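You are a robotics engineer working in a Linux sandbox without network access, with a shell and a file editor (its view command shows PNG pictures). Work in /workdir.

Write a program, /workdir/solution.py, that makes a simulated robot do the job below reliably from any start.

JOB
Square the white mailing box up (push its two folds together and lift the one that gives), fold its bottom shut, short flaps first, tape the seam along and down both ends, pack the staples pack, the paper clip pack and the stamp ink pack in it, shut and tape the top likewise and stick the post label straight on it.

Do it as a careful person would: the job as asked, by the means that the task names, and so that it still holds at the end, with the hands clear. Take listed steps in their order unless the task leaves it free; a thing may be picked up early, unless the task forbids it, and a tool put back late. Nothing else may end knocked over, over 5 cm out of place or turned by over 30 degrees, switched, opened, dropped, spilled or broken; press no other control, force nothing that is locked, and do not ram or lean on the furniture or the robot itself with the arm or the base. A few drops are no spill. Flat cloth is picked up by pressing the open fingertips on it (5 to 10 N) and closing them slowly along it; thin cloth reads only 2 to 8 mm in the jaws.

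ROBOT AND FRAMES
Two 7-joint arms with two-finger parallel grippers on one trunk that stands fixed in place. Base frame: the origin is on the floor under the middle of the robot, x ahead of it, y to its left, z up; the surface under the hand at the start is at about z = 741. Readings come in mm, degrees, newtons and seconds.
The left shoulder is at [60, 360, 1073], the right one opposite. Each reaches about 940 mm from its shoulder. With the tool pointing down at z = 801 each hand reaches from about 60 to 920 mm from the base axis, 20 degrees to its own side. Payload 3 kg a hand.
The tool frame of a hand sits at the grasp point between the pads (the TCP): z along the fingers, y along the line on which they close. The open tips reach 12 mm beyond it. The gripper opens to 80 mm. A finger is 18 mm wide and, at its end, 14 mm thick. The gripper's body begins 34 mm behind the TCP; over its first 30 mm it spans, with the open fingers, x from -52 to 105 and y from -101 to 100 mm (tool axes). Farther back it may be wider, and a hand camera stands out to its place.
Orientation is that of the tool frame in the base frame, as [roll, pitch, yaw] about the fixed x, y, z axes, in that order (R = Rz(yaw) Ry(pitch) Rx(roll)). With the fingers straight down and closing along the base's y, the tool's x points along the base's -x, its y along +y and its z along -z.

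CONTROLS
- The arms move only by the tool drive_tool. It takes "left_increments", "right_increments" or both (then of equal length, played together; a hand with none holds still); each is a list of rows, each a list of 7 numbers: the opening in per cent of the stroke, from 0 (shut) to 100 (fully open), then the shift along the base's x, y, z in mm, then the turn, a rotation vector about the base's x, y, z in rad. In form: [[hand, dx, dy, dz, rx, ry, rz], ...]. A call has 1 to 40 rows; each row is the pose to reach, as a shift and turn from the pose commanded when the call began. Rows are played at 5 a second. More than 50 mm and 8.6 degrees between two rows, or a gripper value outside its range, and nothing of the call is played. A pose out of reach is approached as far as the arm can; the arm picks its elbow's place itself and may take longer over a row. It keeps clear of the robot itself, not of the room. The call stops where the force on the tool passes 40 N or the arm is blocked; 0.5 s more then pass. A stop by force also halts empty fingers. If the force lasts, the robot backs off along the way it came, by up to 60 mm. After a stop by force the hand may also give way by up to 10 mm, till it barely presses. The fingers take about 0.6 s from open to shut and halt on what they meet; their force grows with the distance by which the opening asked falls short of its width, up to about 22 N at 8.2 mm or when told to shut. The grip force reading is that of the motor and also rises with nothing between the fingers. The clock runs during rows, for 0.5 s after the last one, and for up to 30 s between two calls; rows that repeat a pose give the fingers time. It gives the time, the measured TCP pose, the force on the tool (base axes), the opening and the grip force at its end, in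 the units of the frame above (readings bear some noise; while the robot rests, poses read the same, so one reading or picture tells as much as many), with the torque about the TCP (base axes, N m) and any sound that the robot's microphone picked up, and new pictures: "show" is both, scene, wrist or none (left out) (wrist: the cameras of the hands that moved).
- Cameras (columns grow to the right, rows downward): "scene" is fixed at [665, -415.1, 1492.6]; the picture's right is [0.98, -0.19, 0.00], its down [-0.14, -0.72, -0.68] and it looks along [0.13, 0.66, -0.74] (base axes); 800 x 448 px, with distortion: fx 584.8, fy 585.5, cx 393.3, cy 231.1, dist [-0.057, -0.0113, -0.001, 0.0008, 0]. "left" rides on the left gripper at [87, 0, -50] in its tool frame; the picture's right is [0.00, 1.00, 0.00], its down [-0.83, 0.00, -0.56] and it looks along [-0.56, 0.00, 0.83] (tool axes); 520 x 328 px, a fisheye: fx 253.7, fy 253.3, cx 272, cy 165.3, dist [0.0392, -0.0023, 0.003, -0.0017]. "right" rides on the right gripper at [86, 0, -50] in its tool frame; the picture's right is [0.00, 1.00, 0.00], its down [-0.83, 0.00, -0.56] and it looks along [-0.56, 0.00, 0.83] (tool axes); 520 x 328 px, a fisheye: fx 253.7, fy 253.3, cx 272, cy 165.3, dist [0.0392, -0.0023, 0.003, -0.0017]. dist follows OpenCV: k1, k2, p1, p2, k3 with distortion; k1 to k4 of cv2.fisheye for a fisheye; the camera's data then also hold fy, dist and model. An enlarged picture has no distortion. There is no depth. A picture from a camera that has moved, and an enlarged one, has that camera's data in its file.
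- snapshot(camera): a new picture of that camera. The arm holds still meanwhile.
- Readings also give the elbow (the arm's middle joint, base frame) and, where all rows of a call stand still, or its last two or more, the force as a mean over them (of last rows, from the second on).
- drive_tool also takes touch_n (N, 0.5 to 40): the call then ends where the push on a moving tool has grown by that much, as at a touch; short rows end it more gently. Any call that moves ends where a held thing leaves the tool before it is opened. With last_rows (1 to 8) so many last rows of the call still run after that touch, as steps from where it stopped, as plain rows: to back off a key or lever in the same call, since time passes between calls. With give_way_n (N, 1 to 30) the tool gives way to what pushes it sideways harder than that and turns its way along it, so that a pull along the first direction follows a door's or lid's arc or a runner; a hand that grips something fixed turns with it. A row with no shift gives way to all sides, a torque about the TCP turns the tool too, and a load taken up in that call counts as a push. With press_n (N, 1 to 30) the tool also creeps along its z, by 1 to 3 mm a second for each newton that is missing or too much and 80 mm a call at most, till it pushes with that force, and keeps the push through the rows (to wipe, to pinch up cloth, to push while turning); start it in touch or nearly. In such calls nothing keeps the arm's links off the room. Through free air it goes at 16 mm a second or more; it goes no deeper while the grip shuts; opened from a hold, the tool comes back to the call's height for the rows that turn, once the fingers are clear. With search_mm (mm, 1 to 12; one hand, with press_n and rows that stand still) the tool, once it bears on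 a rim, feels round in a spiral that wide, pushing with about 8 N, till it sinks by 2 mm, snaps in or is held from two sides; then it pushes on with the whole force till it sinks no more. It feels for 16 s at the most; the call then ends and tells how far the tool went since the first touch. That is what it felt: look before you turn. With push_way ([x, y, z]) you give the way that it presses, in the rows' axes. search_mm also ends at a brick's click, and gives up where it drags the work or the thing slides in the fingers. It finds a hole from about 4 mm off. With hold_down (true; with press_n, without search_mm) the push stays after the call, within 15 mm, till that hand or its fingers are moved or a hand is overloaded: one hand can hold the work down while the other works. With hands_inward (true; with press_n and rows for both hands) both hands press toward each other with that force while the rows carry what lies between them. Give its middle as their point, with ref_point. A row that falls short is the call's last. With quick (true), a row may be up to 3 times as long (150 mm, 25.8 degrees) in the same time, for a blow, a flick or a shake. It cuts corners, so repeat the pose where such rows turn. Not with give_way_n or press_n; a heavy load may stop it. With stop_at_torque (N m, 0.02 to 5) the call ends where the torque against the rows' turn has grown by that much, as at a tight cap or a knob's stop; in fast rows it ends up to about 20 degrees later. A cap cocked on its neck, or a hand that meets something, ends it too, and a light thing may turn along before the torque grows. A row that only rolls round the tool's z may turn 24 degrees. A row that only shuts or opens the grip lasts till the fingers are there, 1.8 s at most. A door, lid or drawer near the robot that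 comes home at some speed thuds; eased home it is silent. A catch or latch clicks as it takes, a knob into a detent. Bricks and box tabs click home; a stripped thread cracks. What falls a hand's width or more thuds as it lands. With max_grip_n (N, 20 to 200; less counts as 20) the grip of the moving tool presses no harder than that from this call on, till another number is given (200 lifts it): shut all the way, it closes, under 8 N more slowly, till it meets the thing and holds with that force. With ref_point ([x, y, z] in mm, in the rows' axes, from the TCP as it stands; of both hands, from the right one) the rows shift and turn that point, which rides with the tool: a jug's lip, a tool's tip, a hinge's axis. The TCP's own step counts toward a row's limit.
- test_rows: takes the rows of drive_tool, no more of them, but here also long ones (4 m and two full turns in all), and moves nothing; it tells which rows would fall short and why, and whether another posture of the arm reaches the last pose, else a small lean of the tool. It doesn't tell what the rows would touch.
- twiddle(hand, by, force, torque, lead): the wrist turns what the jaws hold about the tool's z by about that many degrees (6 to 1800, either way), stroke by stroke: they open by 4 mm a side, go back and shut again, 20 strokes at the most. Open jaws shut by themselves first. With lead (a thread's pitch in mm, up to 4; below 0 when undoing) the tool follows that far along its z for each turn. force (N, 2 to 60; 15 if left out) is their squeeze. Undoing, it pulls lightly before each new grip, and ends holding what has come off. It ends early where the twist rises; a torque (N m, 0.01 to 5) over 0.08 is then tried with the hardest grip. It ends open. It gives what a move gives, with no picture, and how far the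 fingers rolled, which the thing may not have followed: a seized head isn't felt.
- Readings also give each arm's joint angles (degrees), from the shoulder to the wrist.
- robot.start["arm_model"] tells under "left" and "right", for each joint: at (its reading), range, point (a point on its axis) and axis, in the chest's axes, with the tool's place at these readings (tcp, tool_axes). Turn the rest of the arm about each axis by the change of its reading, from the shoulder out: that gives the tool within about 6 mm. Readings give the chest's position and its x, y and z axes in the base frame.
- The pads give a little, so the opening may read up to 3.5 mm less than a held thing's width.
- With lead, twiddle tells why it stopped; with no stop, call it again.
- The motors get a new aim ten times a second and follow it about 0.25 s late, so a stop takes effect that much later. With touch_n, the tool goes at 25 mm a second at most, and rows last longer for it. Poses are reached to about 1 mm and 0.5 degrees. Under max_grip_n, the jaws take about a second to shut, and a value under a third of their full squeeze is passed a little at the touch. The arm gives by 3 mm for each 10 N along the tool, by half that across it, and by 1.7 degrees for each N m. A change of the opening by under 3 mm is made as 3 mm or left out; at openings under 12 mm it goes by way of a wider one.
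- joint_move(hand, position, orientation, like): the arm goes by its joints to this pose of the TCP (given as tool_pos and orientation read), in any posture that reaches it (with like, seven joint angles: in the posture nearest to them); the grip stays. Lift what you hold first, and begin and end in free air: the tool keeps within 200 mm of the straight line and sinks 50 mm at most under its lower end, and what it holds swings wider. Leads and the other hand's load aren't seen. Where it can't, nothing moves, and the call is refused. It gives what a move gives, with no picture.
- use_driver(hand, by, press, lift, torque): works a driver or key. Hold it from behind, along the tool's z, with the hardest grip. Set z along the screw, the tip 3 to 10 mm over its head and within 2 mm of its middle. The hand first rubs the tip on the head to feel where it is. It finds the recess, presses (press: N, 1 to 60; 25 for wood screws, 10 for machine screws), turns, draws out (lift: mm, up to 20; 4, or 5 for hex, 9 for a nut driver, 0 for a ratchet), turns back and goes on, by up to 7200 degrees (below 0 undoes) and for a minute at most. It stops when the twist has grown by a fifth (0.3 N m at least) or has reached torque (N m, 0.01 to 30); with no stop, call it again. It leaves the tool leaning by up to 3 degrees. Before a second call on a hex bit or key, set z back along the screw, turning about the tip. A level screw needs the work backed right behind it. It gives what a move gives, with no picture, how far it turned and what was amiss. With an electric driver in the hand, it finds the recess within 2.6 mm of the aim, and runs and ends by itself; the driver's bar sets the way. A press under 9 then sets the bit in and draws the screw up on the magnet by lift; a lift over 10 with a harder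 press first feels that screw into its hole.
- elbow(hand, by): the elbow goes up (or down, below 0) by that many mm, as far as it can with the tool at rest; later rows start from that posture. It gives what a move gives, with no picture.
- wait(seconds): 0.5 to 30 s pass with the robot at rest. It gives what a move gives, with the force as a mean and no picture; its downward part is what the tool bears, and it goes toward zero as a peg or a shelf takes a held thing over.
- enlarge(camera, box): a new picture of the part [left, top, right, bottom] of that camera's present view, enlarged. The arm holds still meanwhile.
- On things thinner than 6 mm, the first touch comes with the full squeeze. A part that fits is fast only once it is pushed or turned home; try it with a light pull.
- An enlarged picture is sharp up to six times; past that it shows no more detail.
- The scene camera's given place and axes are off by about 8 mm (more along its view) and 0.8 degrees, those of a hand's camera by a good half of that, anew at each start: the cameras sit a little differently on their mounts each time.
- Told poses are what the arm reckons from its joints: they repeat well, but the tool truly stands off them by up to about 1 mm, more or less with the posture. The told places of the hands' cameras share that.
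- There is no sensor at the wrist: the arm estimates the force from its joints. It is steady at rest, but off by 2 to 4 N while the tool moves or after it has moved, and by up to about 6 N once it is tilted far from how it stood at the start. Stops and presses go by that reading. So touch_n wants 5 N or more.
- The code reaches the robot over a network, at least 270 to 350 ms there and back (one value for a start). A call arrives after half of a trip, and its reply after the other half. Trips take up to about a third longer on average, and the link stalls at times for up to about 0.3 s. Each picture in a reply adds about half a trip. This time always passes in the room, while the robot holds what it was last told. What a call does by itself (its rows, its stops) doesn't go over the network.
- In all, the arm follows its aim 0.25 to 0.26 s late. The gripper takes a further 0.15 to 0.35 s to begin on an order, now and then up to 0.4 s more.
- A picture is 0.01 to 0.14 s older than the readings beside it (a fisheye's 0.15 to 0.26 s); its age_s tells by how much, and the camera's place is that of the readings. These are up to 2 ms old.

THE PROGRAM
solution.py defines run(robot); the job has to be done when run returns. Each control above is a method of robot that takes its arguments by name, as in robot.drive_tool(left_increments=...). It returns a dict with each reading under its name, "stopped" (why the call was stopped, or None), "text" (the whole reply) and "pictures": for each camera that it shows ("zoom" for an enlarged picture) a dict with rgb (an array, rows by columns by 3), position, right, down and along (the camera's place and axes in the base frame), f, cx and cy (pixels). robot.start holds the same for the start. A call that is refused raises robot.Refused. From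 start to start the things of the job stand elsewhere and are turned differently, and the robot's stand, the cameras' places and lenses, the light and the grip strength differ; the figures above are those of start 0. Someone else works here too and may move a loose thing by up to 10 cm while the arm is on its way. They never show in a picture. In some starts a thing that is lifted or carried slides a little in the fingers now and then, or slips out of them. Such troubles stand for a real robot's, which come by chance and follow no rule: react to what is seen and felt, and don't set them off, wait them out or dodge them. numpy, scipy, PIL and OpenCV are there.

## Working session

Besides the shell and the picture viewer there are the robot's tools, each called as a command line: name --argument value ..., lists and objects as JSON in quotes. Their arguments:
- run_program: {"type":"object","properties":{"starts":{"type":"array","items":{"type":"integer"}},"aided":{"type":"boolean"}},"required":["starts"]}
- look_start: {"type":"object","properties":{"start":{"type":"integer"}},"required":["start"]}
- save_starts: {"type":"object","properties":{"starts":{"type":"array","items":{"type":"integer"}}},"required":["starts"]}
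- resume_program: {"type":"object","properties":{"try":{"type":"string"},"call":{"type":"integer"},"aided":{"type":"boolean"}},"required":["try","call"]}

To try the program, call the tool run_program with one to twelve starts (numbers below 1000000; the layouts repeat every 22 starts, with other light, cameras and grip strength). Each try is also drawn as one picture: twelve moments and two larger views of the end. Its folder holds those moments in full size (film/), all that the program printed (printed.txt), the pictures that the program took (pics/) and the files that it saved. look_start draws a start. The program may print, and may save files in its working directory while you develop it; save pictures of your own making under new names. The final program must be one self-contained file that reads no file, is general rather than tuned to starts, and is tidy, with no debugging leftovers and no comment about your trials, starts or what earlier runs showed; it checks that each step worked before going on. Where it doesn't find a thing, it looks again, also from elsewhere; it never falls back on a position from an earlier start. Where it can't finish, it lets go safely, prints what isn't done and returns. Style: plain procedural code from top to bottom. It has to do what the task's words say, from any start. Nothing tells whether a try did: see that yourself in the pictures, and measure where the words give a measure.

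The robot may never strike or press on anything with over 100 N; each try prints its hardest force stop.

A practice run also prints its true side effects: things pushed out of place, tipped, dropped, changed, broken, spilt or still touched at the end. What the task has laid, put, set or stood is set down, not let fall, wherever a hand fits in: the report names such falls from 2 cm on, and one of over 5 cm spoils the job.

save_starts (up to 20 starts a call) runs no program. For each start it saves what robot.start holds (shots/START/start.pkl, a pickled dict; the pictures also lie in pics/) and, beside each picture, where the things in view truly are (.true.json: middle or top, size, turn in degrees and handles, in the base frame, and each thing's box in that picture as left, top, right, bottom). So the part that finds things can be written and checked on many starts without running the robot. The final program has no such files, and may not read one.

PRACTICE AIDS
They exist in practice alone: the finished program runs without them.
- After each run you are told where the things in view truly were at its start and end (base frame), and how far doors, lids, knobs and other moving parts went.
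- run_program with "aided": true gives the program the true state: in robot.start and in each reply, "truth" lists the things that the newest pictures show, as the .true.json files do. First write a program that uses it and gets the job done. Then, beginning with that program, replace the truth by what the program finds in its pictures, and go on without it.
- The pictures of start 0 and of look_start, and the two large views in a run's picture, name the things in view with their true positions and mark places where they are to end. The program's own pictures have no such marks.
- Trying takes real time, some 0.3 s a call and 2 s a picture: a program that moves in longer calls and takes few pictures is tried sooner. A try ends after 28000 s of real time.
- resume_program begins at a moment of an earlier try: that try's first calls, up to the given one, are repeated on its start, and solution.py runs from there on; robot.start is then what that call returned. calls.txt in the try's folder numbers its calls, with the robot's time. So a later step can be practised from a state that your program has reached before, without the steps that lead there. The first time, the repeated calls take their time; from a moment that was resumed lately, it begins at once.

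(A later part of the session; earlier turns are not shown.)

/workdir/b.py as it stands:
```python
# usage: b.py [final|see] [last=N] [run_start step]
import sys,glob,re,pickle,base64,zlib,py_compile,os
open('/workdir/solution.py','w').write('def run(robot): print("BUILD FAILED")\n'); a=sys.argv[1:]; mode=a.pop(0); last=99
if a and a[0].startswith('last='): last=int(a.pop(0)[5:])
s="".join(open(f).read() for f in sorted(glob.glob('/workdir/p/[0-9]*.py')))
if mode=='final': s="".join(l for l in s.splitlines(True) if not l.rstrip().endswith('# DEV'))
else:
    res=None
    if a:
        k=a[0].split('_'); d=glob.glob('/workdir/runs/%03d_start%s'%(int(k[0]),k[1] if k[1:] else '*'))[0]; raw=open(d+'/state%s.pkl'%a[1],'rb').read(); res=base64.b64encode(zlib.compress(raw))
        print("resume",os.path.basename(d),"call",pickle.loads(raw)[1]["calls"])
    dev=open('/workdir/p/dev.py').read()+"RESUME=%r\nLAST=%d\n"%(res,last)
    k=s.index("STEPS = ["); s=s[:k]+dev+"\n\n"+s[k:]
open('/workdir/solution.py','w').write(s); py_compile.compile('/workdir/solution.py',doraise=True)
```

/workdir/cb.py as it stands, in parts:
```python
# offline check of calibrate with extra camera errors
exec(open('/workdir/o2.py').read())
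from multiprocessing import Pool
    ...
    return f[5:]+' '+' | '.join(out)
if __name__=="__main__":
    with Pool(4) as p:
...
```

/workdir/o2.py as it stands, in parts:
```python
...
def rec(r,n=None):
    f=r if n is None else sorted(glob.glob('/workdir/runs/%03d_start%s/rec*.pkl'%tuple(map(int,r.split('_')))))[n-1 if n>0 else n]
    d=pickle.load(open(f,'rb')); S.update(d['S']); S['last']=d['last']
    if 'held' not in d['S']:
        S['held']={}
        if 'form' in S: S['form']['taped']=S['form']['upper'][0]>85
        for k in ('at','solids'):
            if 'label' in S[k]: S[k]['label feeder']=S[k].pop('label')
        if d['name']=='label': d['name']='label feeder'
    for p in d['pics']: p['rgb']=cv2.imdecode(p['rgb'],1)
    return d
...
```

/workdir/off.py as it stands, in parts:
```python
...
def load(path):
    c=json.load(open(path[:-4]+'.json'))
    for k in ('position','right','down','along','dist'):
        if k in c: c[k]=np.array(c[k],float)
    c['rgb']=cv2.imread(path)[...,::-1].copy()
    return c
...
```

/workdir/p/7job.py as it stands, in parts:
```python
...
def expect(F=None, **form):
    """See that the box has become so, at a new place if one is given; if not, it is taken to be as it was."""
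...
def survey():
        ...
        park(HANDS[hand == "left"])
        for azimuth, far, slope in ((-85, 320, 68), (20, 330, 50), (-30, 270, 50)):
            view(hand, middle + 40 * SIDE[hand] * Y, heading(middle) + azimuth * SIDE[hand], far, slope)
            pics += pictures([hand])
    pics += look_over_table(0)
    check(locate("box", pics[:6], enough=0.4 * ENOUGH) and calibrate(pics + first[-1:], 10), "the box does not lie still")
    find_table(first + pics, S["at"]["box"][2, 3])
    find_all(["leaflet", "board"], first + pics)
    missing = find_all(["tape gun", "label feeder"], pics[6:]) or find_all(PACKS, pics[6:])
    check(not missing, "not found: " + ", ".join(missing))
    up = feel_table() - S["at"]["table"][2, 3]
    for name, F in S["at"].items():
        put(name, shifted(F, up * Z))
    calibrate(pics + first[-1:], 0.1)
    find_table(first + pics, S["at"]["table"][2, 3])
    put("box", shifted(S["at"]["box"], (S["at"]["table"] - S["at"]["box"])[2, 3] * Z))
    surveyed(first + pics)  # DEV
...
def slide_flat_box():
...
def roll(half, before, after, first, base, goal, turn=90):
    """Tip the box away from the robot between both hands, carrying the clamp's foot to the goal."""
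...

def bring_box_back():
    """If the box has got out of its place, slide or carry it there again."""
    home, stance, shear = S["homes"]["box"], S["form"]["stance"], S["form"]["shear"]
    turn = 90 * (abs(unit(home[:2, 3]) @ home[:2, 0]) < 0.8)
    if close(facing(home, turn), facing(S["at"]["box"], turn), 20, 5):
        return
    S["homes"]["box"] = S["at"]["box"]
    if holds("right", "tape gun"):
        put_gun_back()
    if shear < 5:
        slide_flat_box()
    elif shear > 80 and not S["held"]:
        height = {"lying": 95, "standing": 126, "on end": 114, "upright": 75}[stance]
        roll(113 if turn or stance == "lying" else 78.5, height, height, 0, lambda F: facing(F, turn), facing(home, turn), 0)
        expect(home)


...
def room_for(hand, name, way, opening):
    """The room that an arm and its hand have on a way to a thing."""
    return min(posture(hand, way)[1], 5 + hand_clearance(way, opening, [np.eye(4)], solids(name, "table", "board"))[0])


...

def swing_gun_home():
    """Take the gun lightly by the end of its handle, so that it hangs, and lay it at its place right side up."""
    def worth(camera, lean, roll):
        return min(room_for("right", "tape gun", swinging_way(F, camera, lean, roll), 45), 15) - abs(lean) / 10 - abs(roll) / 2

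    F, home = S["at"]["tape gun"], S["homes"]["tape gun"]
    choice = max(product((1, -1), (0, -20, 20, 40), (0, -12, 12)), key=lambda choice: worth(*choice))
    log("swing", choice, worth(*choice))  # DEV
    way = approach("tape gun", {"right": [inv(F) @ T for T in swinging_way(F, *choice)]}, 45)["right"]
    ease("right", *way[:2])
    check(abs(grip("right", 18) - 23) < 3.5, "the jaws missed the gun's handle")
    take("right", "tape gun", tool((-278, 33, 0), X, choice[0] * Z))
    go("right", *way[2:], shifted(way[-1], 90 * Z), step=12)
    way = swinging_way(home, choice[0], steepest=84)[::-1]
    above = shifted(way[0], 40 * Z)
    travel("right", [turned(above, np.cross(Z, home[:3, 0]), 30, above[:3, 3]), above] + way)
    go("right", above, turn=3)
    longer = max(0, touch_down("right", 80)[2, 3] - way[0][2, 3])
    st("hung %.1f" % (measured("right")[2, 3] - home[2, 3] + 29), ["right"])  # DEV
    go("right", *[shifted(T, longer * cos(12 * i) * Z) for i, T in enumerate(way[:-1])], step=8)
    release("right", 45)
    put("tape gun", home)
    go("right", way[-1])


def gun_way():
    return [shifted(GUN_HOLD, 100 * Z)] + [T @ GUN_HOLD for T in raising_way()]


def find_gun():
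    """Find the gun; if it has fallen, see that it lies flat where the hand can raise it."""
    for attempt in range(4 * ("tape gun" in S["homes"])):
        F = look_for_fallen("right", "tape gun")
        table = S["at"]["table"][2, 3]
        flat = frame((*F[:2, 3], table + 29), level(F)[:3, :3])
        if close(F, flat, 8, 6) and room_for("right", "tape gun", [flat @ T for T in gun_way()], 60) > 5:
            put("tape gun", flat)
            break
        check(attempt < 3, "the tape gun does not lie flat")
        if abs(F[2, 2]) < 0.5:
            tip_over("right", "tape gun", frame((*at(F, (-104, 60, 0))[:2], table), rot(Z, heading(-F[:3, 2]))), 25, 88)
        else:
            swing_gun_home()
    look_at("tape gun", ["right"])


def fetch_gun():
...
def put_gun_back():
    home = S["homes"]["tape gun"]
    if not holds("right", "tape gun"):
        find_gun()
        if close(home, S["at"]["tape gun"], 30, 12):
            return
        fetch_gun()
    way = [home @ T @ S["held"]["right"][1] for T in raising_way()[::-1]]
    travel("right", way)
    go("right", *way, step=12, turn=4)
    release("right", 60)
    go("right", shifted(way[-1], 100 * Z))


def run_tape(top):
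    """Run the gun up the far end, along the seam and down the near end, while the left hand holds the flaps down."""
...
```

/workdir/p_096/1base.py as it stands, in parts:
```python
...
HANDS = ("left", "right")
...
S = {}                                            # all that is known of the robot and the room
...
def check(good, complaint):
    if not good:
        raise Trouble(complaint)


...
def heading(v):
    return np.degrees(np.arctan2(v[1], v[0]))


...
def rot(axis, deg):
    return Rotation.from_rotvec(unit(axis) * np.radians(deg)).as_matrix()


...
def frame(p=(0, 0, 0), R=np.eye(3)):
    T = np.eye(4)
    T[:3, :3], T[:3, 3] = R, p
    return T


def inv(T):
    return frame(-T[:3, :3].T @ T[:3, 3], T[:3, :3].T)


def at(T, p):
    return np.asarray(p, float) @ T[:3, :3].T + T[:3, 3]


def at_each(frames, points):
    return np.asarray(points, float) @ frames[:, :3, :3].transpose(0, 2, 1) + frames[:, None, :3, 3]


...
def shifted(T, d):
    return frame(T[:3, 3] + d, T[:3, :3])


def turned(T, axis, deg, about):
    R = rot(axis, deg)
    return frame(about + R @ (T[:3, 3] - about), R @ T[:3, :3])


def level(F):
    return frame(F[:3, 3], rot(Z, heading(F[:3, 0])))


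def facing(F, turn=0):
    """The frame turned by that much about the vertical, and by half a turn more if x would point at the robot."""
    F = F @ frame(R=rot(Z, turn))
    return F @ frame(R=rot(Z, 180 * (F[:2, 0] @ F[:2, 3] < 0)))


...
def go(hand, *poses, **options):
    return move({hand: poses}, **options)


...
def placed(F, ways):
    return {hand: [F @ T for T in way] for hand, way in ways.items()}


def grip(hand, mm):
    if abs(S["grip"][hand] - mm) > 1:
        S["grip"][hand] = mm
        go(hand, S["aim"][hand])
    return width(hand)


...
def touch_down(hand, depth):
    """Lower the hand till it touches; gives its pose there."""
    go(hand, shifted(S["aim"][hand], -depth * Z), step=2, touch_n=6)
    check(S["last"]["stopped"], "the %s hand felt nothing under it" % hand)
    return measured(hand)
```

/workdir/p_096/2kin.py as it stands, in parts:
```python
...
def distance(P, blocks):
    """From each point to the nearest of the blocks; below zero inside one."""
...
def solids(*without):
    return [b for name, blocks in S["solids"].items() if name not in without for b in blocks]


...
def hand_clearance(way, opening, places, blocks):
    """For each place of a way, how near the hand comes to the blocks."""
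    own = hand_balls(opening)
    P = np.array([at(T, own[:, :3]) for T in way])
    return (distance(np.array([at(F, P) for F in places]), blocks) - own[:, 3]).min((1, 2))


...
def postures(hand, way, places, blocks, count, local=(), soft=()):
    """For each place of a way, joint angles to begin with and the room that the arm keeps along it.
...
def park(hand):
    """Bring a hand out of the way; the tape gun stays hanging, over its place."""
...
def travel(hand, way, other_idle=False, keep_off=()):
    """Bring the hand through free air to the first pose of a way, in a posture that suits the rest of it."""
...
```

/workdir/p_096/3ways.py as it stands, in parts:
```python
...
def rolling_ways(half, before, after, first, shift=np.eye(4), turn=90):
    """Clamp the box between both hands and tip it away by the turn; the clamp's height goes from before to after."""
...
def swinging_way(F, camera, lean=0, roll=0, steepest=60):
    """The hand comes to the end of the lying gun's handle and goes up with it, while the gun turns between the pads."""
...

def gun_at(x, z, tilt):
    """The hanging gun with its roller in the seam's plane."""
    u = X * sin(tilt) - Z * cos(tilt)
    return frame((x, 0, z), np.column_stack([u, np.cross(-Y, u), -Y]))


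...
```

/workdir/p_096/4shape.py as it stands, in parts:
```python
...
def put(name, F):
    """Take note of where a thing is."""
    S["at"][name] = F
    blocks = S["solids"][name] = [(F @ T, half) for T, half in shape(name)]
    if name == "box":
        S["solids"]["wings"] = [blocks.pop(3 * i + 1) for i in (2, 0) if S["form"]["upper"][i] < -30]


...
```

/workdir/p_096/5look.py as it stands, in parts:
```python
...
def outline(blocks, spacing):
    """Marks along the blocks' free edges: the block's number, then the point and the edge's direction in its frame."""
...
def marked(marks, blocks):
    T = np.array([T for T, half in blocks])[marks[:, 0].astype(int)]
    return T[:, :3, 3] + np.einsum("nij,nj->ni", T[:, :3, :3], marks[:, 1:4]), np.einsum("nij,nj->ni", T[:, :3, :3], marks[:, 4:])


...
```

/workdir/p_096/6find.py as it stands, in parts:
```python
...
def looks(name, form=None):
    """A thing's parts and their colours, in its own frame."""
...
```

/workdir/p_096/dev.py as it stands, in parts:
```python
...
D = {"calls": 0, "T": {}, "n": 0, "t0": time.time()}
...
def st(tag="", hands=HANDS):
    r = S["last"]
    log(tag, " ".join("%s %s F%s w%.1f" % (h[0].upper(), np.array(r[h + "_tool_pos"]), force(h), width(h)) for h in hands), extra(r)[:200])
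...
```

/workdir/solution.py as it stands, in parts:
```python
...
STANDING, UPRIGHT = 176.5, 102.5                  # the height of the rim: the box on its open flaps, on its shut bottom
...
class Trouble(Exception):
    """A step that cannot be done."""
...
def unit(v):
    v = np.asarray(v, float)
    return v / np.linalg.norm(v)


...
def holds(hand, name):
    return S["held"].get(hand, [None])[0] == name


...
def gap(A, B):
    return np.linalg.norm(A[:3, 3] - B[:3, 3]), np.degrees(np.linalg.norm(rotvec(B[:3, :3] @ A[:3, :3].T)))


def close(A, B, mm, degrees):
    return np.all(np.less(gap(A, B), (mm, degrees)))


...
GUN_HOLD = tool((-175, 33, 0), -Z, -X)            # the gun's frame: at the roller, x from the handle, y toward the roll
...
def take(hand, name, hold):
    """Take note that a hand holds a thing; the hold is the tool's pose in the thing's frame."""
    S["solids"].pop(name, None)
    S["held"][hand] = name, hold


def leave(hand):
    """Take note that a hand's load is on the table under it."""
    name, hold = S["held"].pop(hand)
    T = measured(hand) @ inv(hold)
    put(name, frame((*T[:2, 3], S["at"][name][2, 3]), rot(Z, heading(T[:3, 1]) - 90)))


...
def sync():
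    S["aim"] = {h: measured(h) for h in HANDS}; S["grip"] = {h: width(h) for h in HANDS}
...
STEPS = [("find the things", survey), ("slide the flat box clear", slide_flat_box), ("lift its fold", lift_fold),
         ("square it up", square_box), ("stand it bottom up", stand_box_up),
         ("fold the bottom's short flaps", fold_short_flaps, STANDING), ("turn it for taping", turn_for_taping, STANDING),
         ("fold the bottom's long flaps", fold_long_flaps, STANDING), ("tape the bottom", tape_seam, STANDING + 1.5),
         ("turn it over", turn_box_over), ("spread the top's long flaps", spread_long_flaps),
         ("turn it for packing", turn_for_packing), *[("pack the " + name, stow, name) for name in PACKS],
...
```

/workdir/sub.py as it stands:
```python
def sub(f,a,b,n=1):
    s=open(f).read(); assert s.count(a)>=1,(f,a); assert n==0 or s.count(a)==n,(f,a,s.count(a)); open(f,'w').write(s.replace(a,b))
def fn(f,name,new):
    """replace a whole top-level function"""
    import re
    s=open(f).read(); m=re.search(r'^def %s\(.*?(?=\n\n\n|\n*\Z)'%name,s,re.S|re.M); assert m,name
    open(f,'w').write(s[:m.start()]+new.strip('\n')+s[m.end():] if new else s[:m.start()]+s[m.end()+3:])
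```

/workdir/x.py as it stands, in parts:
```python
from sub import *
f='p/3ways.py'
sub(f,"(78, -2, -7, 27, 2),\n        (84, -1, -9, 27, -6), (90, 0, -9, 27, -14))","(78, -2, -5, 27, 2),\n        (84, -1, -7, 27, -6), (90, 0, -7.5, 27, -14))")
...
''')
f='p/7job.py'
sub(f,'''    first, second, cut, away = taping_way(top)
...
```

```bash
cd /workdir && python3 - <<'E'
from sub import *
f='p/3ways.py'
sub(f,'''def gun_at(x, z, tilt):''','''def trailed(F, spot, shift):
    """Where the lying gun comes to when a spot on it is dragged by the shift: its weight trails behind."""
    lever = (spot - at(F, (-110, 50, 0)))[:2]
    length = np.linalg.norm(lever) + 60**2 / np.linalg.norm(lever)
    askew = np.radians((heading(shift) - heading(lever) + 180) % 360 - 180)
    turn = askew - 2 * np.arctan(np.tan(askew / 2) * np.exp(-np.linalg.norm(shift) / length))
    return shifted(turned(F, Z, np.degrees(turn), spot), shift)


def gun_at(x, z, tilt):''')
f='p/7job.py'
sub(f,'''def swing_gun_home():
''','''def plan_drag():
    """The hand, its pose on the fallen gun and the clear shift that bring the gun nearest to its place."""
    def remote(G):
        return np.linalg.norm(at(G, (-175, 33, 0)) - at(S["homes"]["tape gun"], (-175, 33, 0)))

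    def gain(spot, shift):
        places = np.array([trailed(F, spot, t * shift) for t in np.linspace(0, 1, 7)])
        clear = np.array([distance(at_each(places, rim), [thing]).min(1) for thing in things])
        return remote(F) - remote(places[-1]) + 6 * (clear.min(1) - np.minimum(clear[:, 0], 12)).clip(max=0).min()

    F, own, things = S["at"]["tape gun"], [b for b, colour in looks("tape gun")], solids("tape gun", "table", "board")
    rim, plans = marked(outline(own, 25), own)[0], []
    tips = [frame(R=rot(Z, toward) @ rot(Y, 180 - lean) @ rot(Z, spin)) @ frame(-12 * Z)
            for toward, lean, spin in product(range(-90, 91, 30), (10, 22, 34, 46), (90, 135, 180, 225, 270))]
    for place, far in product(((0, 0), (-104, 60), (-70, 60), (-138, 60), (-104, 25), (-104, 95), (-270, 33)), (50, 110, 200)):
        spot = at(F, (*place, 0)) + 24 * Z
        shift = max((rot(Z, a) @ X * far for a in range(90, 290, 10)), key=lambda shift: gain(spot, shift))
        poses = np.array([[shifted(T, spot + t * shift) for t in (0, 0.5, 1)] for T in tips])
        clear = hand_clearance([np.eye(4)], 0, poses.reshape(-1, 4, 4), solids("tape gun")).reshape(-1, 3).min(1)
        poses, won = poses[clear > 6], gain(spot, shift)
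        for hand in HANDS if len(poses) and won > 10 else ():
            room = postures(hand, [np.eye(4)], poses[:, ::2].reshape(-1, 4, 4), solids(), 6)[1].max(1).reshape(-1, 2).min(1)
            best = np.argmax(np.minimum(room, 8) - 5 * poses[:, 0, 2, 2])
            plans += [(won + 10 * min(room[best], 5), hand, poses[best, 0], shift)] * int(room[best] > 0)
    check(plans, "the tape gun lies beyond both arms' reach")
    log("drag", [(round(w), h[0], round(heading(s)), round(np.linalg.norm(s))) for w, h, T, s in plans])  # DEV
    return max(plans, key=lambda plan: plan[0])[1:]


def drag_gun_nearer():
    """Press the shut fingers on the gun, which lies too far off to be grasped, and drag it toward its place."""
    hand, on, shift = plan_drag()
    park(HANDS[hand == "left"])
    way = [shifted(on, d) for d in (70 * Z, 25 * Z, 0, shift, shift + 70 * Z)]
    grip(hand, 0)
    travel(hand, way)
    go(hand, way[1], step=15)
    on = shifted(touch_down(hand, 50), -5 * Z)
    st("on gun", [hand])  # DEV
    go(hand, on, step=3)
    st("pressed", [hand])  # DEV
    go(hand, shifted(on, shift), step=8)
    st("dragged", [hand])  # DEV
    go(hand, way[-1], step=15)
    put("tape gun", trailed(S["at"]["tape gun"], at(on, 12 * Z), shift))


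def swing_gun_home():
''')
sub(f,'''    log("swing", choice, worth(*choice))  # DEV
''','''    log("swing", choice, worth(*choice))  # DEV
    if room_for("right", "tape gun", swinging_way(F, *choice), 45) < -2:
        return drag_gun_nearer()
''')
sub(f,'''range(4 * ("tape gun" in S["homes"]))''','''range(7 * ("tape gun" in S["homes"]))''')
sub(f,'''check(attempt < 3, "the tape gun does''','''check(attempt < 6, "the tape gun does''')
E
cat > dg.py <<'E'
exec(open('/workdir/o2.py').read())
def log(*a,**k): D['l']=a
def sim(tag):
    out=[tag]
    for i in range(6):
        F=S['at']['tape gun']; t=time.time()
        flat=frame((*F[:2,3],S['at']['table'][2,3]+29),level(F)[:3,:3])
        if F[2,2]>0 and room_for("right","tape gun",[flat@T for T in gun_way()],60)>5: return out+['FETCH']
        r=max(room_for("right","tape gun",swinging_way(F,*c),45) for c in product((1,-1),(0,-20,20,40),(0,)))
        if r>-2: return out+['SWING']
        t=time.time()
        try: hand,on,shift=plan_drag()
        except Trouble as e: return out+['none %.0fs'%(time.time()-t)]
        out.append('%s u%.0f lean%.0f %.0f@%.0f %.0fs'%(hand[0],at(inv(F),at(on,12*Z))[0],np.degrees(np.arccos(-on[2,2])),np.linalg.norm(shift),heading(shift),time.time()-t))
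        put('tape gun',trailed(F,at(on,12*Z),shift))
    return out+['MANY']
def one(a):
    run,step,case=a
    if case==0:
        d=rec('80_63',35); return sim('63 real')
    dd=glob.glob('/workdir/runs/'+run)[0]
    fs=[f for f in sorted(glob.glob(dd+'/rec*.pkl'))]
    for f in fs:
        d=pickle.load(open(f,'rb'))
        if d['step']==step and d['name']=='tape gun': break
    rec(f); B=facing(S['at']['box']); S['homes']['tape gun']=S['at']['tape gun']
    G={1:frame((200,110,29),rot(Z,-170)),2:frame((290,-130,29),rot(Z,-95)@rot(X,180)),3:frame((200,-40,29),rot(Z,170)@rot(X,180)),4:frame((170,-20,29),rot(Z,-90))}[case]
    put('tape gun',B@G)
    return sim('%s %d c%d'%(run,step,case))
if __name__=='__main__':
    from multiprocessing import Pool
    jobs=[('',0,0)]+[('099_start163',8,c) for c in (1,2,3,4)]+[('083_start%d'%s,st,c) for s in (124,126,129) for st in (8,18) for c in (1,2,3)]
    for r in Pool(os.cpu_count()).imap(one,jobs): print(*r,sep=' | ')
E
nproc; time python3 dg.py
```

```text
2
63 real | l u-0 lean22 50@-170 4s | l u-104 lean34 50@-120 3s | none 3s
099_start163 8 c1 | l u-104 lean46 50@-120 3s | none 3s
099_start163 8 c2 | r u-70 lean46 200@-120 5s | r u-104 lean10 200@-130 7s | r u0 lean10 200@-120 11s | SWING
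099_start163 8 c3 | none 3s
099_start163 8 c4 | l u-270 lean22 200@-80 3s | r u0 lean10 200@-120 8s | FETCH
083_start124 8 c1 | none 4s
083_start124 8 c2 | none 6s
083_start124 8 c3 | r u0 lean46 200@-120 4s | r u0 lean10 200@-150 4s | r u0 lean10 200@-130 10s | SWING
083_start124 18 c1 | l u0 lean34 50@180 4s | none 5s
083_start124 18 c2 | r u-70 lean22 200@-140 7s | r u-270 lean22 200@-130 8s | SWING
083_start124 18 c3 | r u0 lean22 200@-130 4s | l u0 lean34 200@-150 6s | r u-104 lean10 200@-120 10s | SWING
083_start126 8 c1 | none 4s
083_start126 8 c2 | l u-104 lean34 200@-110 6s | l u-104 lean34 200@-110 7s | SWING
083_start126 8 c3 | l u0 lean46 200@-130 4s | l u-138 lean10 200@-140 4s | SWING
083_start126 18 c1 | l u0 lean10 50@-150 4s | l u-70 lean22 200@-110 4s | l u-70 lean22 200@-130 4s | FETCH
083_start126 18 c2 | r u-70 lean46 200@-140 3s | l u-104 lean34 200@-110 6s | SWING
083_start126 18 c3 | r u0 lean34 200@-130 4s | r u-70 lean10 200@-120 3s | l u-104 lean34 110@-80 8s | SWING
083_start129 8 c1 | none 4s
083_start129 8 c2 | r u-70 lean46 200@-130 6s | r u-104 lean10 200@-140 7s | r u0 lean10 200@-100 11s | SWING
083_start129 8 c3 | r u0 lean22 200@-120 4s | r u-104 lean10 200@-160 5s | SWING
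083_start129 18 c1 | none 2s
083_start129 18 c2 | r u-70 lean10 200@-140 5s | r u-70 lean10 200@-130 8s | SWING
083_start129 18 c3 | r u-104 lean34 200@-140 3s | r u-70 lean10 200@-170 5s | SWING
real	2m30.041s
user	4m50.178s
sys	0m0.930s
```

```bash
cd /workdir && cat > exp/g5.py <<'E'

_ts = tape_seam
def slipped(top):
    if not D.get("once"):
        D["once"] = 1; D["calls"] = CALL; sync(); S["grip"]["right"] = 0
        S["homes"]["tape gun"] = S["at"]["tape gun"]
        take("right", "tape gun", GUN_HOLD); leave("right")
        raise Trouble("slipped")
    _ts(top)
STEPS[8] = ("tape the bottom", slipped, STANDING + 1.5)
E
python3 b.py see last=8 99_163 8 && (cat exp/g5.py; echo "CALL=224") >> solution.py
```

```text
resume 099_start163 call 212
```

resume_program --try "096_start163" --call 224 --aided true

```text
start 163: the program ran to its end; ended at 792 s after 124 calls; force stops 0; side effects: none; picture: runs/100_start163/film.png
truly, at the start (base frame, mm): white mailing box middle [712.0, 3.0, 736.0], turned -101.0 degrees; staples pack middle [779.0, 320.0, 759.0], turned -85.0 degrees; white mailing box inside top [669.0, 11.0, 812.0], turned -101.0 degrees; paper clip pack middle [869.0, 321.0, 757.0], turned -95.0 degrees; stamp ink pack middle [826.0, 226.0, 760.0], turned -1.0 degrees; post label middle [850.0, -333.0, 809.0], turned -92.0 degrees; white mailing box back bottom flap middle [597.0, -127.0, 745.0], turned to 0.0 degrees (shut 90.0, open 0.0); white mailing box back wall middle [684.0, -144.0, 745.0], turned to 178.0 degrees (shut 90.0, open 0.0); white mailing box back top flap middle [771.0, -161.0, 745.0], turned to 0.0 degrees (shut 90.0, open 0.0); white mailing box front bottom flap middle [625.0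, 20.0, 736.0], turned to 0.0 degrees (shut 90.0, open 0.0); order board middle [825.0, 281.0, 738.0], turned -89.0 degrees; white mailing box left bottom flap middle [636.0, 54.0, 742.0], turned to 0.0 degrees (shut 90.0, open 0.0); red tape gun middle [636.0, -424.0, 763.0], turned -84.0 degrees; white mailing box left wall middle [719.0, 37.0, 742.0], turned to 2.0 degrees (shut 90.0, open 0.0); white mailing box front top flap middle [800.0, -14.0, 736.0], turned to 0.0 degrees (shut 90.0, open 0.0); white mailing box left top flap middle [803.0, 21.0, 742.0], turned to 0.0 degrees (shut 90.0, open 0.0)
truly, at the end (base frame, mm): white mailing box middle [631.0, -5.0, 860.0], turned 10.0 degrees; staples pack middle [779.0, 320.0, 759.0], turned -85.0 degrees; white mailing box inside top [617.0, 71.0, 905.0], turned 10.0 degrees; paper clip pack middle [869.0, 321.0, 757.0], turned -95.0 degrees; stamp ink pack middle [826.0, 226.0, 760.0], turned -1.0 degrees; post label middle [850.0, -333.0, 809.0], turned -92.0 degrees; white mailing box right bottom flap middle [693.0, 86.0, 906.0], turned to 92.1 degrees (shut 90.0, open 0.0); white mailing box left bottom flap middle [548.0, 57.0, 905.0], turned to 92.4 degrees (shut 90.0, open 0.0); white mailing box back bottom flap middle [617.0, 110.0, 911.0], turned to 90.3 degrees (shut 90.0, open 0.0); white mailing box right wall middle [731.0, 91.0, 860.0], turned to 87.5 degrees (shut 90.0, open 0.0); white mailing box left wall middle [510.0, 52.0, 860.0], turned to 87.5 degrees (shut 90.0, open 0.0); white mailing box back wall middle [610.0, 148.0, 860.0], turned to 92.5 degrees (shut 90.0, open 0.0); white mailing box front bottom flap middle [624.0, 33.0, 911.0], turned to 90.3 degrees (shut 90.0, open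 0.0); white mailing box right top flap middle [731.0, 91.0, 775.0], turned to -0.0 degrees (shut 90.0, open 0.0); white mailing box left top flap middle [510.0, 52.0, 775.0], turned to 0.0 degrees (shut 90.0, open 0.0); white mailing box back top flap middle [610.0, 147.0, 771.0], turned to 0.9 degrees (shut 90.0, open 0.0)
truly, parts that move: white mailing box back bottom flap turns from 90 (shut) to 0 (open) degrees: 0 at the start, 0 to 90.4 on the way, 90.3 at the end; white mailing box back wall turns from 90 (shut) to 0 (open) degrees: 178 at the start, 92.5 to 178 on the way, 92.5 at the end; white mailing box back top flap turns from 90 (shut) to 0 (open) degrees: 0 at the start, 0 to 0.9 on the way, 0.9 at the end; white mailing box front bottom flap turns from 90 (shut) to 0 (open) degrees: 0 at the start, 0 to 90.4 on the way, 90.3 at the end; white mailing box left bottom flap turns from 90 (shut) to 0 (open) degrees: 0 at the start, 0 to 92.4 on the way, 92.4 at the end; white mailing box left wall turns from 90 (shut) to 0 (open) degrees: 2 at the start, 2 to 87.5 on the way, 87.5 at the end; white mailing box front top flap turns from 90 (shut) to 0 (open) degrees: 0 at the start, 0 to 1.6 on the way, 1 at the end; white mailing box left top flap turns from 90 (shut) to 0 (open) degrees: 0 at the start, 0 to 0 on the way, 0 at the end
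Could not tape the bottom: slipped.
  call 224
end: step 8 calls 348 clock 791 real 284
```

```bash
cd /workdir && grep -E "fallen|drag|on gun|pressed|swing|hung|!!|tape \[" runs/100_start163/log.txt | cut -c1-230
```

```text
228 !!   ! 228 drive_tool heard: thud
242 !!   fallen tape gun rec 30 0.68 at [844.   42.2 760.7] true [843.0, 42.0, 763.0] up [ 0.  0. 10.] yaw -131
245 !!   fallen tape gun rec 31 0.62 at [844.   42.6 760.5] true [843.0, 42.0, 763.0] up [ 0.   0.1 10. ] yaw -131
245  swing (-1, 40, -12) -181.47710001167388
245  drag [(87, 'r', -110, 50), (137, 'r', -100, 110), (157, 'r', -110, 200), (99, 'r', -120, 50), (160, 'r', -120, 110), (251, 'r', -120, 200), (100, 'r', -120, 50), (160, 'r', -120, 110), (250, 'r', -120, 200), (94, 'r', -120, 5
248 !! travel right [26.5 66.4 -3.4 55.1 59.4 31.4 56.1] room 4
253  on gun R [844.4  26.  807.4] F[-0.2 -1.   2.3] w0.0 stopped in row 9 (right hand): the force on the tool changed by as much as was asked; the commanded pose now lies on the row's line, as far along as the tool got
254  pressed R [844.7  26.  807.1] F[-4.3 -2.1  9.8] w0.0 
255  dragged R [ 745.4 -145.4  807.3] F[ 2.2  1.2 10.7] w0.0 
264 !!   fallen tape gun rec 32 0.74 at [ 741.9 -131.2  762. ] true [741.0, -131.0, 763.0] up [ 0.1  0.1 10. ] yaw -130
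267 !!   fallen tape gun rec 33 0.71 at [ 742.1 -131.1  761.9] true [741.0, -131.0, 763.0] up [ 0.1  0.1 10. ] yaw -129
348  tape [1. 1. 1.]
```

View /workdir/runs/100_start163/film.png

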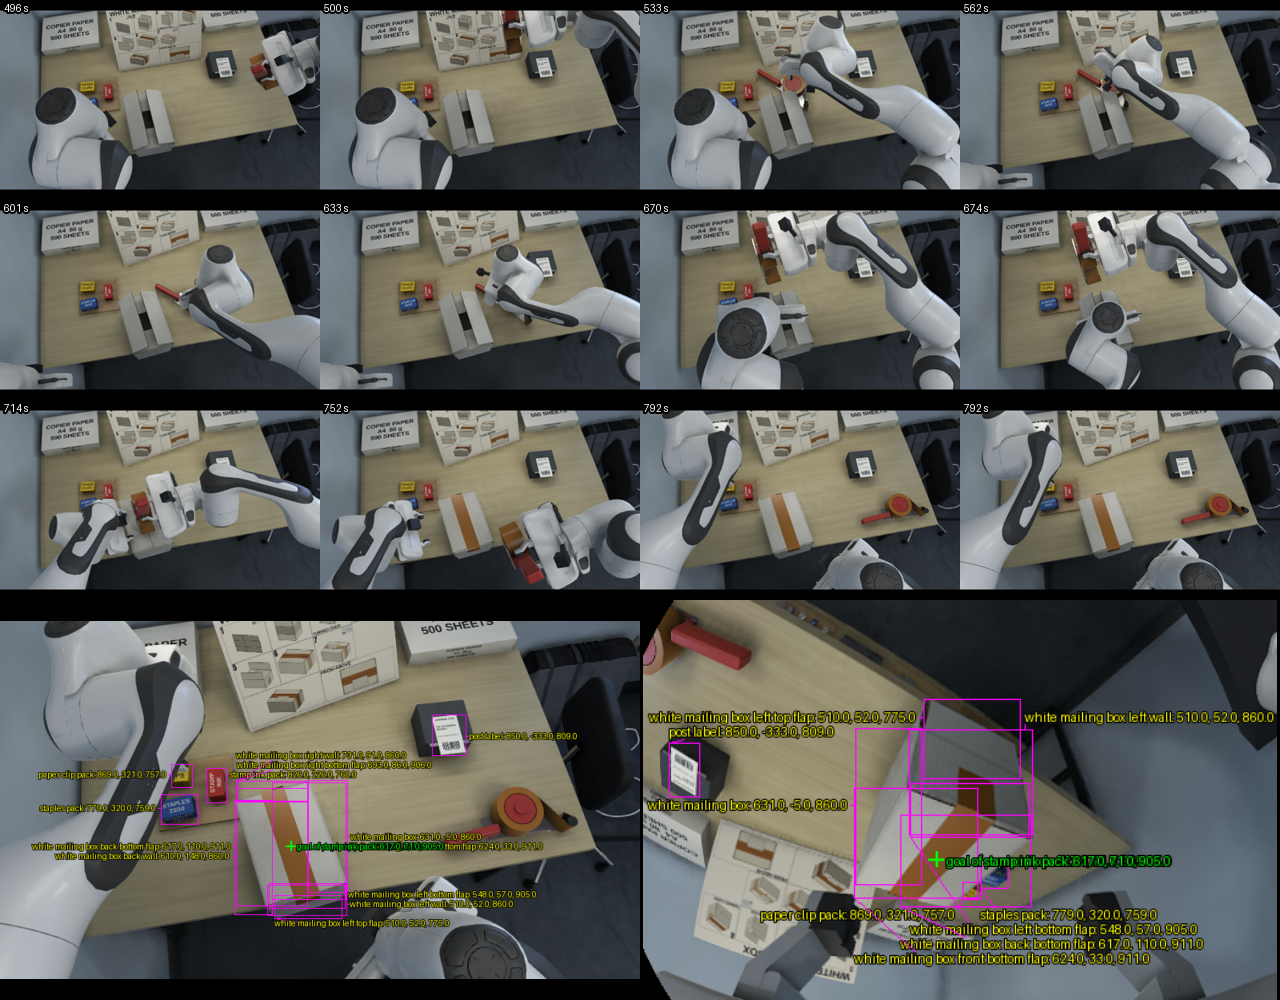

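```bash
cd /workdir && python3 - <<'E'
s=open('dg.py').read()
s=s.replace("""        d=rec('80_63',35); return sim('63 real')""","""        d=rec('80_63',35); return aside('63 real')""").replace("return sim('%s %d c%d'%(run,step,case))","return aside('%s %d c%d'%(run,step,case))")
s=s.replace("def one(a):","""def aside(tag):
    B,G=S['at']['box'],S['at']['tape gun']; out=[tag]; h=126 if S['form']['stance']=='standing' else 75
    for dy in (180,120,-150):
        put('box',B); put('tape gun',G)
        goal=shifted(facing(B),dy*S['at']['table'][:3,1]); ways=placed(facing(B),rolling_ways(78.5,h,h,0,inv(facing(B))@goal,0))
        r=[round(room_for(hand,'box',ways[hand][-3:],60)) for hand in HANDS]
        put('box',goal); o=sim(''); out.append('\\n   %d %s %s'%(dy,r,' | '.join(o)))
    return out
def one(a):""")
s=s[:s.index("    jobs=")]+"""    jobs=[('',0,0)]+[('099_start163',8,c) for c in (1,3)]+[('083_start%d'%s,st,c) for s,st,c in ((124,8,1),(124,8,2),(124,18,1),(126,8,1),(129,8,1),(129,18,1))]
    for r in Pool(os.cpu_count()).imap(one,jobs): print(*r)
"""
open('dg2.py','w').write(s)
E
time python3 dg2.py
```

```text
63 real 
   180 [-118, 1]  | r u-0 lean46 200@-120 7s | l u-70 lean34 200@-120 9s | FETCH 
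   120 [-58, 15]  | none 6s 
   -150 [7, 40]  | l u-70 lean46 110@-140 6s | r u-70 lean10 200@-90 5s | r u-104 lean22 200@-130 3s | r u-270 lean10 200@-140 6s | FETCH
099_start163 8 c1 
   180 [-122, -1]  | l u-70 lean34 110@-130 5s | l u-138 lean46 200@-120 9s | l u-138 lean22 200@-130 10s | FETCH 
   120 [-62, 15]  | none 4s 
   -150 [9, 57]  | l u-104 lean34 200@-110 5s | l u-270 lean22 110@-100 5s | r u0 lean10 200@-130 5s | r u-104 lean10 200@-130 7s | FETCH
099_start163 8 c3 
   180 [-122, -1]  | l u0 lean10 200@-150 7s | l u-138 lean22 200@-110 12s | SWING 
   120 [-62, 15]  | l u0 lean10 200@-150 5s | l u-138 lean22 200@-110 10s | SWING 
   -150 [9, 57]  | l u0 lean34 200@180 4s | l u-104 lean34 110@-80 2s | r u-270 lean10 200@-130 2s | SWING
083_start124 8 c1 
   180 [-102, -1]  | none 8s 
   120 [-42, 15]  | none 6s 
   -150 [7, 37]  | l u0 lean22 110@-150 6s | l u-138 lean46 200@-160 7s | l u-104 lean46 110@160 3s | l u-104 lean46 110@-90 2s | none 1s
083_start124 8 c2 
   180 [-102, -1]  | r u-104 lean46 200@-120 11s | SWING 
   120 [-42, 15]  | r u-104 lean46 200@-120 10s | SWING 
   -150 [7, 37]  | none 6s
083_start124 18 c1 
   180 [-99, 8]  | l u0 lean22 200@-120 7s | r u-104 lean22 200@-110 12s | FETCH 
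   120 [-39, 24]  | none 6s 
   -150 [13, 49]  | l u0 lean22 110@-160 6s | l u-104 lean46 200@-170 6s | l u-104 lean34 50@170 2s | none 1s
083_start126 8 c1 
   180 [-86, 4]  | l u-104 lean34 200@-140 7s | l u-104 lean10 200@-130 10s | FETCH 
   120 [-26, 18]  | l u-104 lean34 200@-140 7s | l u-104 lean10 200@-130 9s | FETCH 
   -150 [9, 38]  | l u-104 lean46 110@-130 4s | l u-104 lean46 110@160 3s | l u-104 lean46 50@130 2s | l u0 lean10 110@-100 2s | r u-270 lean22 200@-120 2s | SWING
083_start129 8 c1 
   180 [-124, 0]  | r u0 lean34 200@-120 7s | l u-70 lean34 200@-120 9s | FETCH 
   120 [-64, 15]  | none 5s 
   -150 [7, 41]  | l u0 lean10 110@-160 5s | l u-138 lean46 200@-150 5s | l u-138 lean34 50@170 2s | none 1s
083_start129 18 c1 
   180 [-86, 8]  | r u0 lean34 200@-140 4s | r u-104 lean10 200@-110 11s | FETCH 
   120 [-26, 25]  | r u0 lean46 200@-140 4s | r u-138 lean22 200@-130 9s | FETCH 
   -150 [12, 52]  | l u0 lean34 110@-170 3s | r u-104 lean46 200@180 5s | SWING
real	3m50.746s
user	6m44.237s
sys	0m1.870s
```

```bash
cd /workdir && python3 - <<'E'
from sub import *
f='p/7job.py'
fn(f,'bring_box_back','''
def carry_box(goal):
    """Carry the square box to the goal between both hands."""
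    turn, stance = 90 * (abs(unit(goal[:2, 3]) @ goal[:2, 0]) < 0.8), S["form"]["stance"]
    height = {"lying": 95, "standing": 126, "on end": 114, "upright": 75}[stance]
    roll(113 if turn or stance == "lying" else 78.5, height, height, 0, lambda F: facing(F, turn), facing(goal, turn), 0)
    expect(goal)


def bring_box_back():
    """If the box has got out of its place, slide or carry it there again."""
    home, shear = S["homes"]["box"], S["form"]["shear"]
    if any(close(home, S["at"]["box"] @ frame(R=rot(Z, turn)), 20, 5) for turn in (0, 180)):
        return
    S["homes"]["box"] = S["at"]["box"]
    if holds("right", "tape gun"):
        put_gun_back()
    if shear < 5:
        slide_flat_box()
    elif shear > 80 and not S["held"]:
        carry_box(home)
''')
sub(f,'''    check(plans, "the tape gun lies beyond both arms' reach")
''','')
sub(f,'''    return max(plans, key=lambda plan: plan[0])[1:]
''','''    return max(plans, key=lambda plan: plan[0], default=())[1:]
''')
sub(f,'''    hand, on, shift = plan_drag()
''','''    plan, home = plan_drag(), S["homes"]["box"]
    if not plan and gap(home, S["at"]["box"])[0] < 50:
        carry_box(shifted(home, -150 * S["at"]["table"][:3, 1]))
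        plan, S["homes"]["box"] = plan_drag(), home
    check(plan, "the tape gun lies beyond both arms' reach")
    hand, on, shift = plan
''')
sub(f,'''    """Press the shut fingers on the gun, which lies too far off to be grasped, and drag it toward its place."""''',
'''    """Drag the gun, which lies too far off to be grasped, under the shut fingers; if the box is in the way, set that aside."""''')
sub(f,'''    if not holds("right", "tape gun"):
        find_gun()
        fetch_gun()
    run_tape(top)''','''    while not holds("right", "tape gun"):
        find_gun()
        fetch_gun()
        if gap(S["homes"]["box"], S["at"]["box"])[0] > 50:
            bring_box_back()
    run_tape(top)''')
E
ls runs/080_start63/state*; python3 b.py see last=8 80_63 8 && (cat exp/g5.py; echo "CALL=256") >> solution.py
```

```text
runs/080_start63/state0.pkl
runs/080_start63/state1.pkl
runs/080_start63/state2.pkl
runs/080_start63/state3.pkl
runs/080_start63/state4.pkl
runs/080_start63/state5.pkl
runs/080_start63/state6.pkl
runs/080_start63/state7.pkl
runs/080_start63/state8.pkl
resume 080_start63 call 225
```

resume_program --try "080_start63" --call 256 --aided true

```text
start 63: the program ran to its end; ended at 3331 s after 1033 calls; force stops 0; side effects: none; picture: runs/101_start63/film.png
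truly, at the start (base frame, mm): white mailing box middle [717.0, -62.0, 736.0], turned -83.0 degrees; staples pack middle [779.0, 219.0, 760.0], turned -90.0 degrees; white mailing box inside top [672.0, -67.0, 813.0], turned -83.0 degrees; paper clip pack middle [869.0, 212.0, 757.0], turned -100.0 degrees; stamp ink pack middle [817.0, 121.0, 760.0], turned -6.0 degrees; post label middle [795.0, -413.0, 810.0], turned -121.0 degrees; white mailing box back bottom flap middle [647.0, -222.0, 745.0], turned to 0.0 degrees (shut 90.0, open 0.0); white mailing box right bottom flap middle [656.0, -256.0, 739.0], turned to -0.0 degrees (shut 90.0, open 0.0); white mailing box back wall middle [736.0, -211.0, 745.0], turned to 178.0 degrees (shut 90.0, open 0.0); white mailing box right wall middle [740.0, -246.0, 739.0], turned to 2.0 degrees (shut 90.0, open 0.0); red tape gun middle [602.0, -484.0, 763.0], turned -97.0 degrees; white mailing box front bottom flap middle [629.0, -73.0, 736.0], turned to 0.0 degrees (shut 90.0, open 0.0); white mailing box left bottom flap middle [628.0, -38.0, 743.0], turned to 0.0 degrees (shut 90.0, open 0.0); white mailing box back top flap middle [824.0, -199.0, 745.0], turned to 0.0 degrees (shut 90.0, open 0.0); label feeder middle [823.0, -430.0, 772.0], turned -121.0 degrees; white mailing box left wall middle [712.0, -27.0, 743.0], turned to 2.0 degrees (shut 90.0, open 0.0)
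truly, at the end (base frame, mm): white mailing box middle [622.0, -103.0, 861.0], turned 177.0 degrees; staples pack middle [779.0, 218.0, 760.0], turned -90.0 degrees; white mailing box inside top [619.0, -180.0, 906.0], turned 177.0 degrees; paper clip pack middle [869.0, 212.0, 757.0], turned -100.0 degrees; stamp ink pack middle [818.0, 123.0, 760.0], turned -2.0 degrees; post label middle [795.0, -413.0, 810.0], turned -121.0 degrees; red tape gun middle [977.0, 37.0, 763.0], turned -160.0 degrees; order board middle [821.0, 175.0, 738.0], turned -94.0 degrees; white mailing box left wall middle [727.0, -185.0, 861.0], turned to 87.5 degrees (shut 90.0, open 0.0); white mailing box left bottom flap middle [689.0, -182.0, 906.0], turned to 92.5 degrees (shut 90.0, open 0.0); white mailing box front bottom flap middle [621.0, -134.0, 934.0], turned to 53.2 degrees (shut 90.0, open 0.0); white mailing box left top flap middle [727.0, -185.0, 776.0], turned to 0.7 degrees (shut 90.0, open 0.0); white mailing box front top flap middle [622.0, -104.0, 772.0], turned to 1.2 degrees (shut 90.0, open 0.0); white mailing box back bottom flap middle [610.0, -226.0, 934.0], turned to 53.3 degrees (shut 90.0, open 0.0); mailing box leaflet middle [1085.0, -171.0, 867.0], turned -106.0 degrees; white mailing box right bottom flap middle [542.0, -178.0, 906.0], turned to 93.2 degrees (shut 90.0, open 0.0)
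truly, parts that move: white mailing box back bottom flap turns from 90 (shut) to 0 (open) degrees: 0 at the start, 0 to 90.4 on the way, 53.3 at the end; white mailing box right bottom flap turns from 90 (shut) to 0 (open) degrees: -0 at the start, -0.1 to 153.7 on the way, 93.2 at the end; white mailing box back wall turns from 90 (shut) to 0 (open) degrees: 178 at the start, 45 to 178 on the way, 92.5 at the end; white mailing box right wall turns from 90 (shut) to 0 (open) degrees: 2 at the start, 2 to 135 on the way, 87.5 at the end; white mailing box front bottom flap turns from 90 (shut) to 0 (open) degrees: 0 at the start, 0 to 90.4 on the way, 53.2 at the end; white mailing box left bottom flap turns from 90 (shut) to 0 (open) degrees: 0 at the start, 0 to 152.5 on the way, 92.5 at the end; white mailing box back top flap turns from 90 (shut) to 0 (open) degrees: 0 at the start, 0 to 1.1 on the way, 0.3 at the end; white mailing box left wall turns from 90 (shut) to 0 (open) degrees: 2 at the start, 2 to 135 on the way, 87.5 at the end
Could not tape the bottom: slipped.
  call 256
Could not tape the bottom: the tape gun does not lie flat.
  call 469
Could not tape the bottom: the tape gun does not lie flat.
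  call 717
Could not tape the bottom: the tape gun does not lie flat.
  call 1005
Could not tape the bottom: the tape gun does not lie flat.
  call 1286
Not done: tape the bottom; turn it over; spread the top's long flaps; turn it for packing; pack the staples pack; pack the paper clip pack; pack the stamp ink pack; fold the top's short flaps; turn it back for taping; fold the top's long flaps; tape the top; stick the label on; press the label down
end: step 8 calls 1289 clock 3312 real 2281
```

```bash
cd /workdir && grep -E "fallen|drag|on gun|pressed|hung|tape \[" runs/101_start63/log.txt | cut -c1-135 | head -32
```

```text
281 !!   fallen tape gun rec 30 0.77 at [978.4  51.8 764.1] true [977.0, 52.0, 767.0] up [ 0.  -1.5  9.9] yaw -172
285 !!   fallen tape gun rec 31 0.69 at [978.8  53.  764.9] true [977.0, 52.0, 767.0] up [-0.1 -1.6  9.9] yaw -172
285  drag [(68, 'l', -160, 50)]
297  on gun L [833.2  88.8 809.2] F[1.5 1.9 3.6] w0.0 stopped in row 15 (left hand): the force on the tool changed by as much as was as
298  pressed L [832.8  89.5 806.5] F[0.  3.  7.4] w0.0 
299  dragged L [784.8  71.7 802.6] F[ 1.7 -1.4  1.7] w0.0 
313 !!   fallen tape gun rec 32 0.77 at [980.3  54.6 763.5] true [978.0, 55.0, 767.0] up [-0.  -1.4  9.9] yaw -168
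317 !!   fallen tape gun rec 33 0.70 at [979.7  55.9 765.2] true [978.0, 55.0, 767.0] up [-0.1 -1.5  9.9] yaw -168
317  drag [(72, 'l', -170, 50)]
329  on gun L [832.1  79.4 810. ] F[1.  0.  1.5] w0.0 stopped in row 15 (left hand): the force on the tool changed by as much as was as
330  pressed L [832.2  79.1 808.6] F[ 0.1 -1.1  7.7] w0.0 
331  dragged L [782.   70.6 803.7] F[ 1.6 -0.4 -0.3] w0.0 
344 !!   fallen tape gun rec 34 0.77 at [980.2  52.7 763.5] true [978.0, 53.0, 766.0] up [ 0.  -1.3  9.9] yaw -167
348 !!   fallen tape gun rec 35 0.70 at [979.6  54.  765.2] true [978.0, 53.0, 766.0] up [-0.  -1.5  9.9] yaw -167
348  drag [(73, 'l', -170, 50)]
360  on gun L [832.1  76.3 809.4] F[-0.2  1.   3.5] w0.0 stopped in row 15 (left hand): the force on the tool changed by as much as was
361  pressed L [831.8  75.6 808. ] F[-0.3  0.5  8.3] w0.0 
362  dragged L [781.   66.4 803.2] F[2.2 0.4 0.1] w0.0 
374 !!   fallen tape gun rec 36 0.78 at [979.3  51.  763.7] true [978.0, 51.0, 766.0] up [ 0.  -1.3  9.9] yaw -167
378 !!   fallen tape gun rec 37 0.70 at [979.   52.3 765.1] true [978.0, 51.0, 766.0] up [-0.1 -1.4  9.9] yaw -166
378  drag [(73, 'l', -170, 50)]
390  on gun L [830.3  72.1 808.2] F[ 1.2 -0.4  3.1] w0.0 stopped in row 15 (left hand): the force on the tool changed by as much as was
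391  pressed L [830.8  71.9 807.6] F[ 0.6 -0.2  9. ] w0.0 
392  dragged L [780.4  63.  802.4] F[ 1.5 -0.3  0.1] w0.0 
404 !!   fallen tape gun rec 38 0.78 at [979.1  49.9 763.3] true None up [ 0.  -1.2  9.9] yaw -166
408 !!   fallen tape gun rec 39 0.71 at [978.7  51.  764.8] true [977.0, 50.0, 766.0] up [-0.1 -1.3  9.9] yaw -166
408  drag [(74, 'l', -170, 50)]
419  on gun L [830.2  69.8 808.3] F[0.3 0.8 2.7] w0.0 stopped in row 14 (left hand): the force on the tool changed by as much as was as
420  pressed L [830.7  69.  806.9] F[0.4 0.1 8.1] w0.0 
421  dragged L [780.2  61.  802.6] F[1.2 0.2 0.2] w0.0 
434 !!   fallen tape gun rec 40 0.79 at [979.3  48.5 762.9] true None up [ 0.  -1.1  9.9] yaw -165
438 !!   fallen tape gun rec 41 0.69 at [978.8  49.7 764.4] true [977.0, 49.0, 766.0] up [-0.1 -1.2  9.9] yaw -165
```

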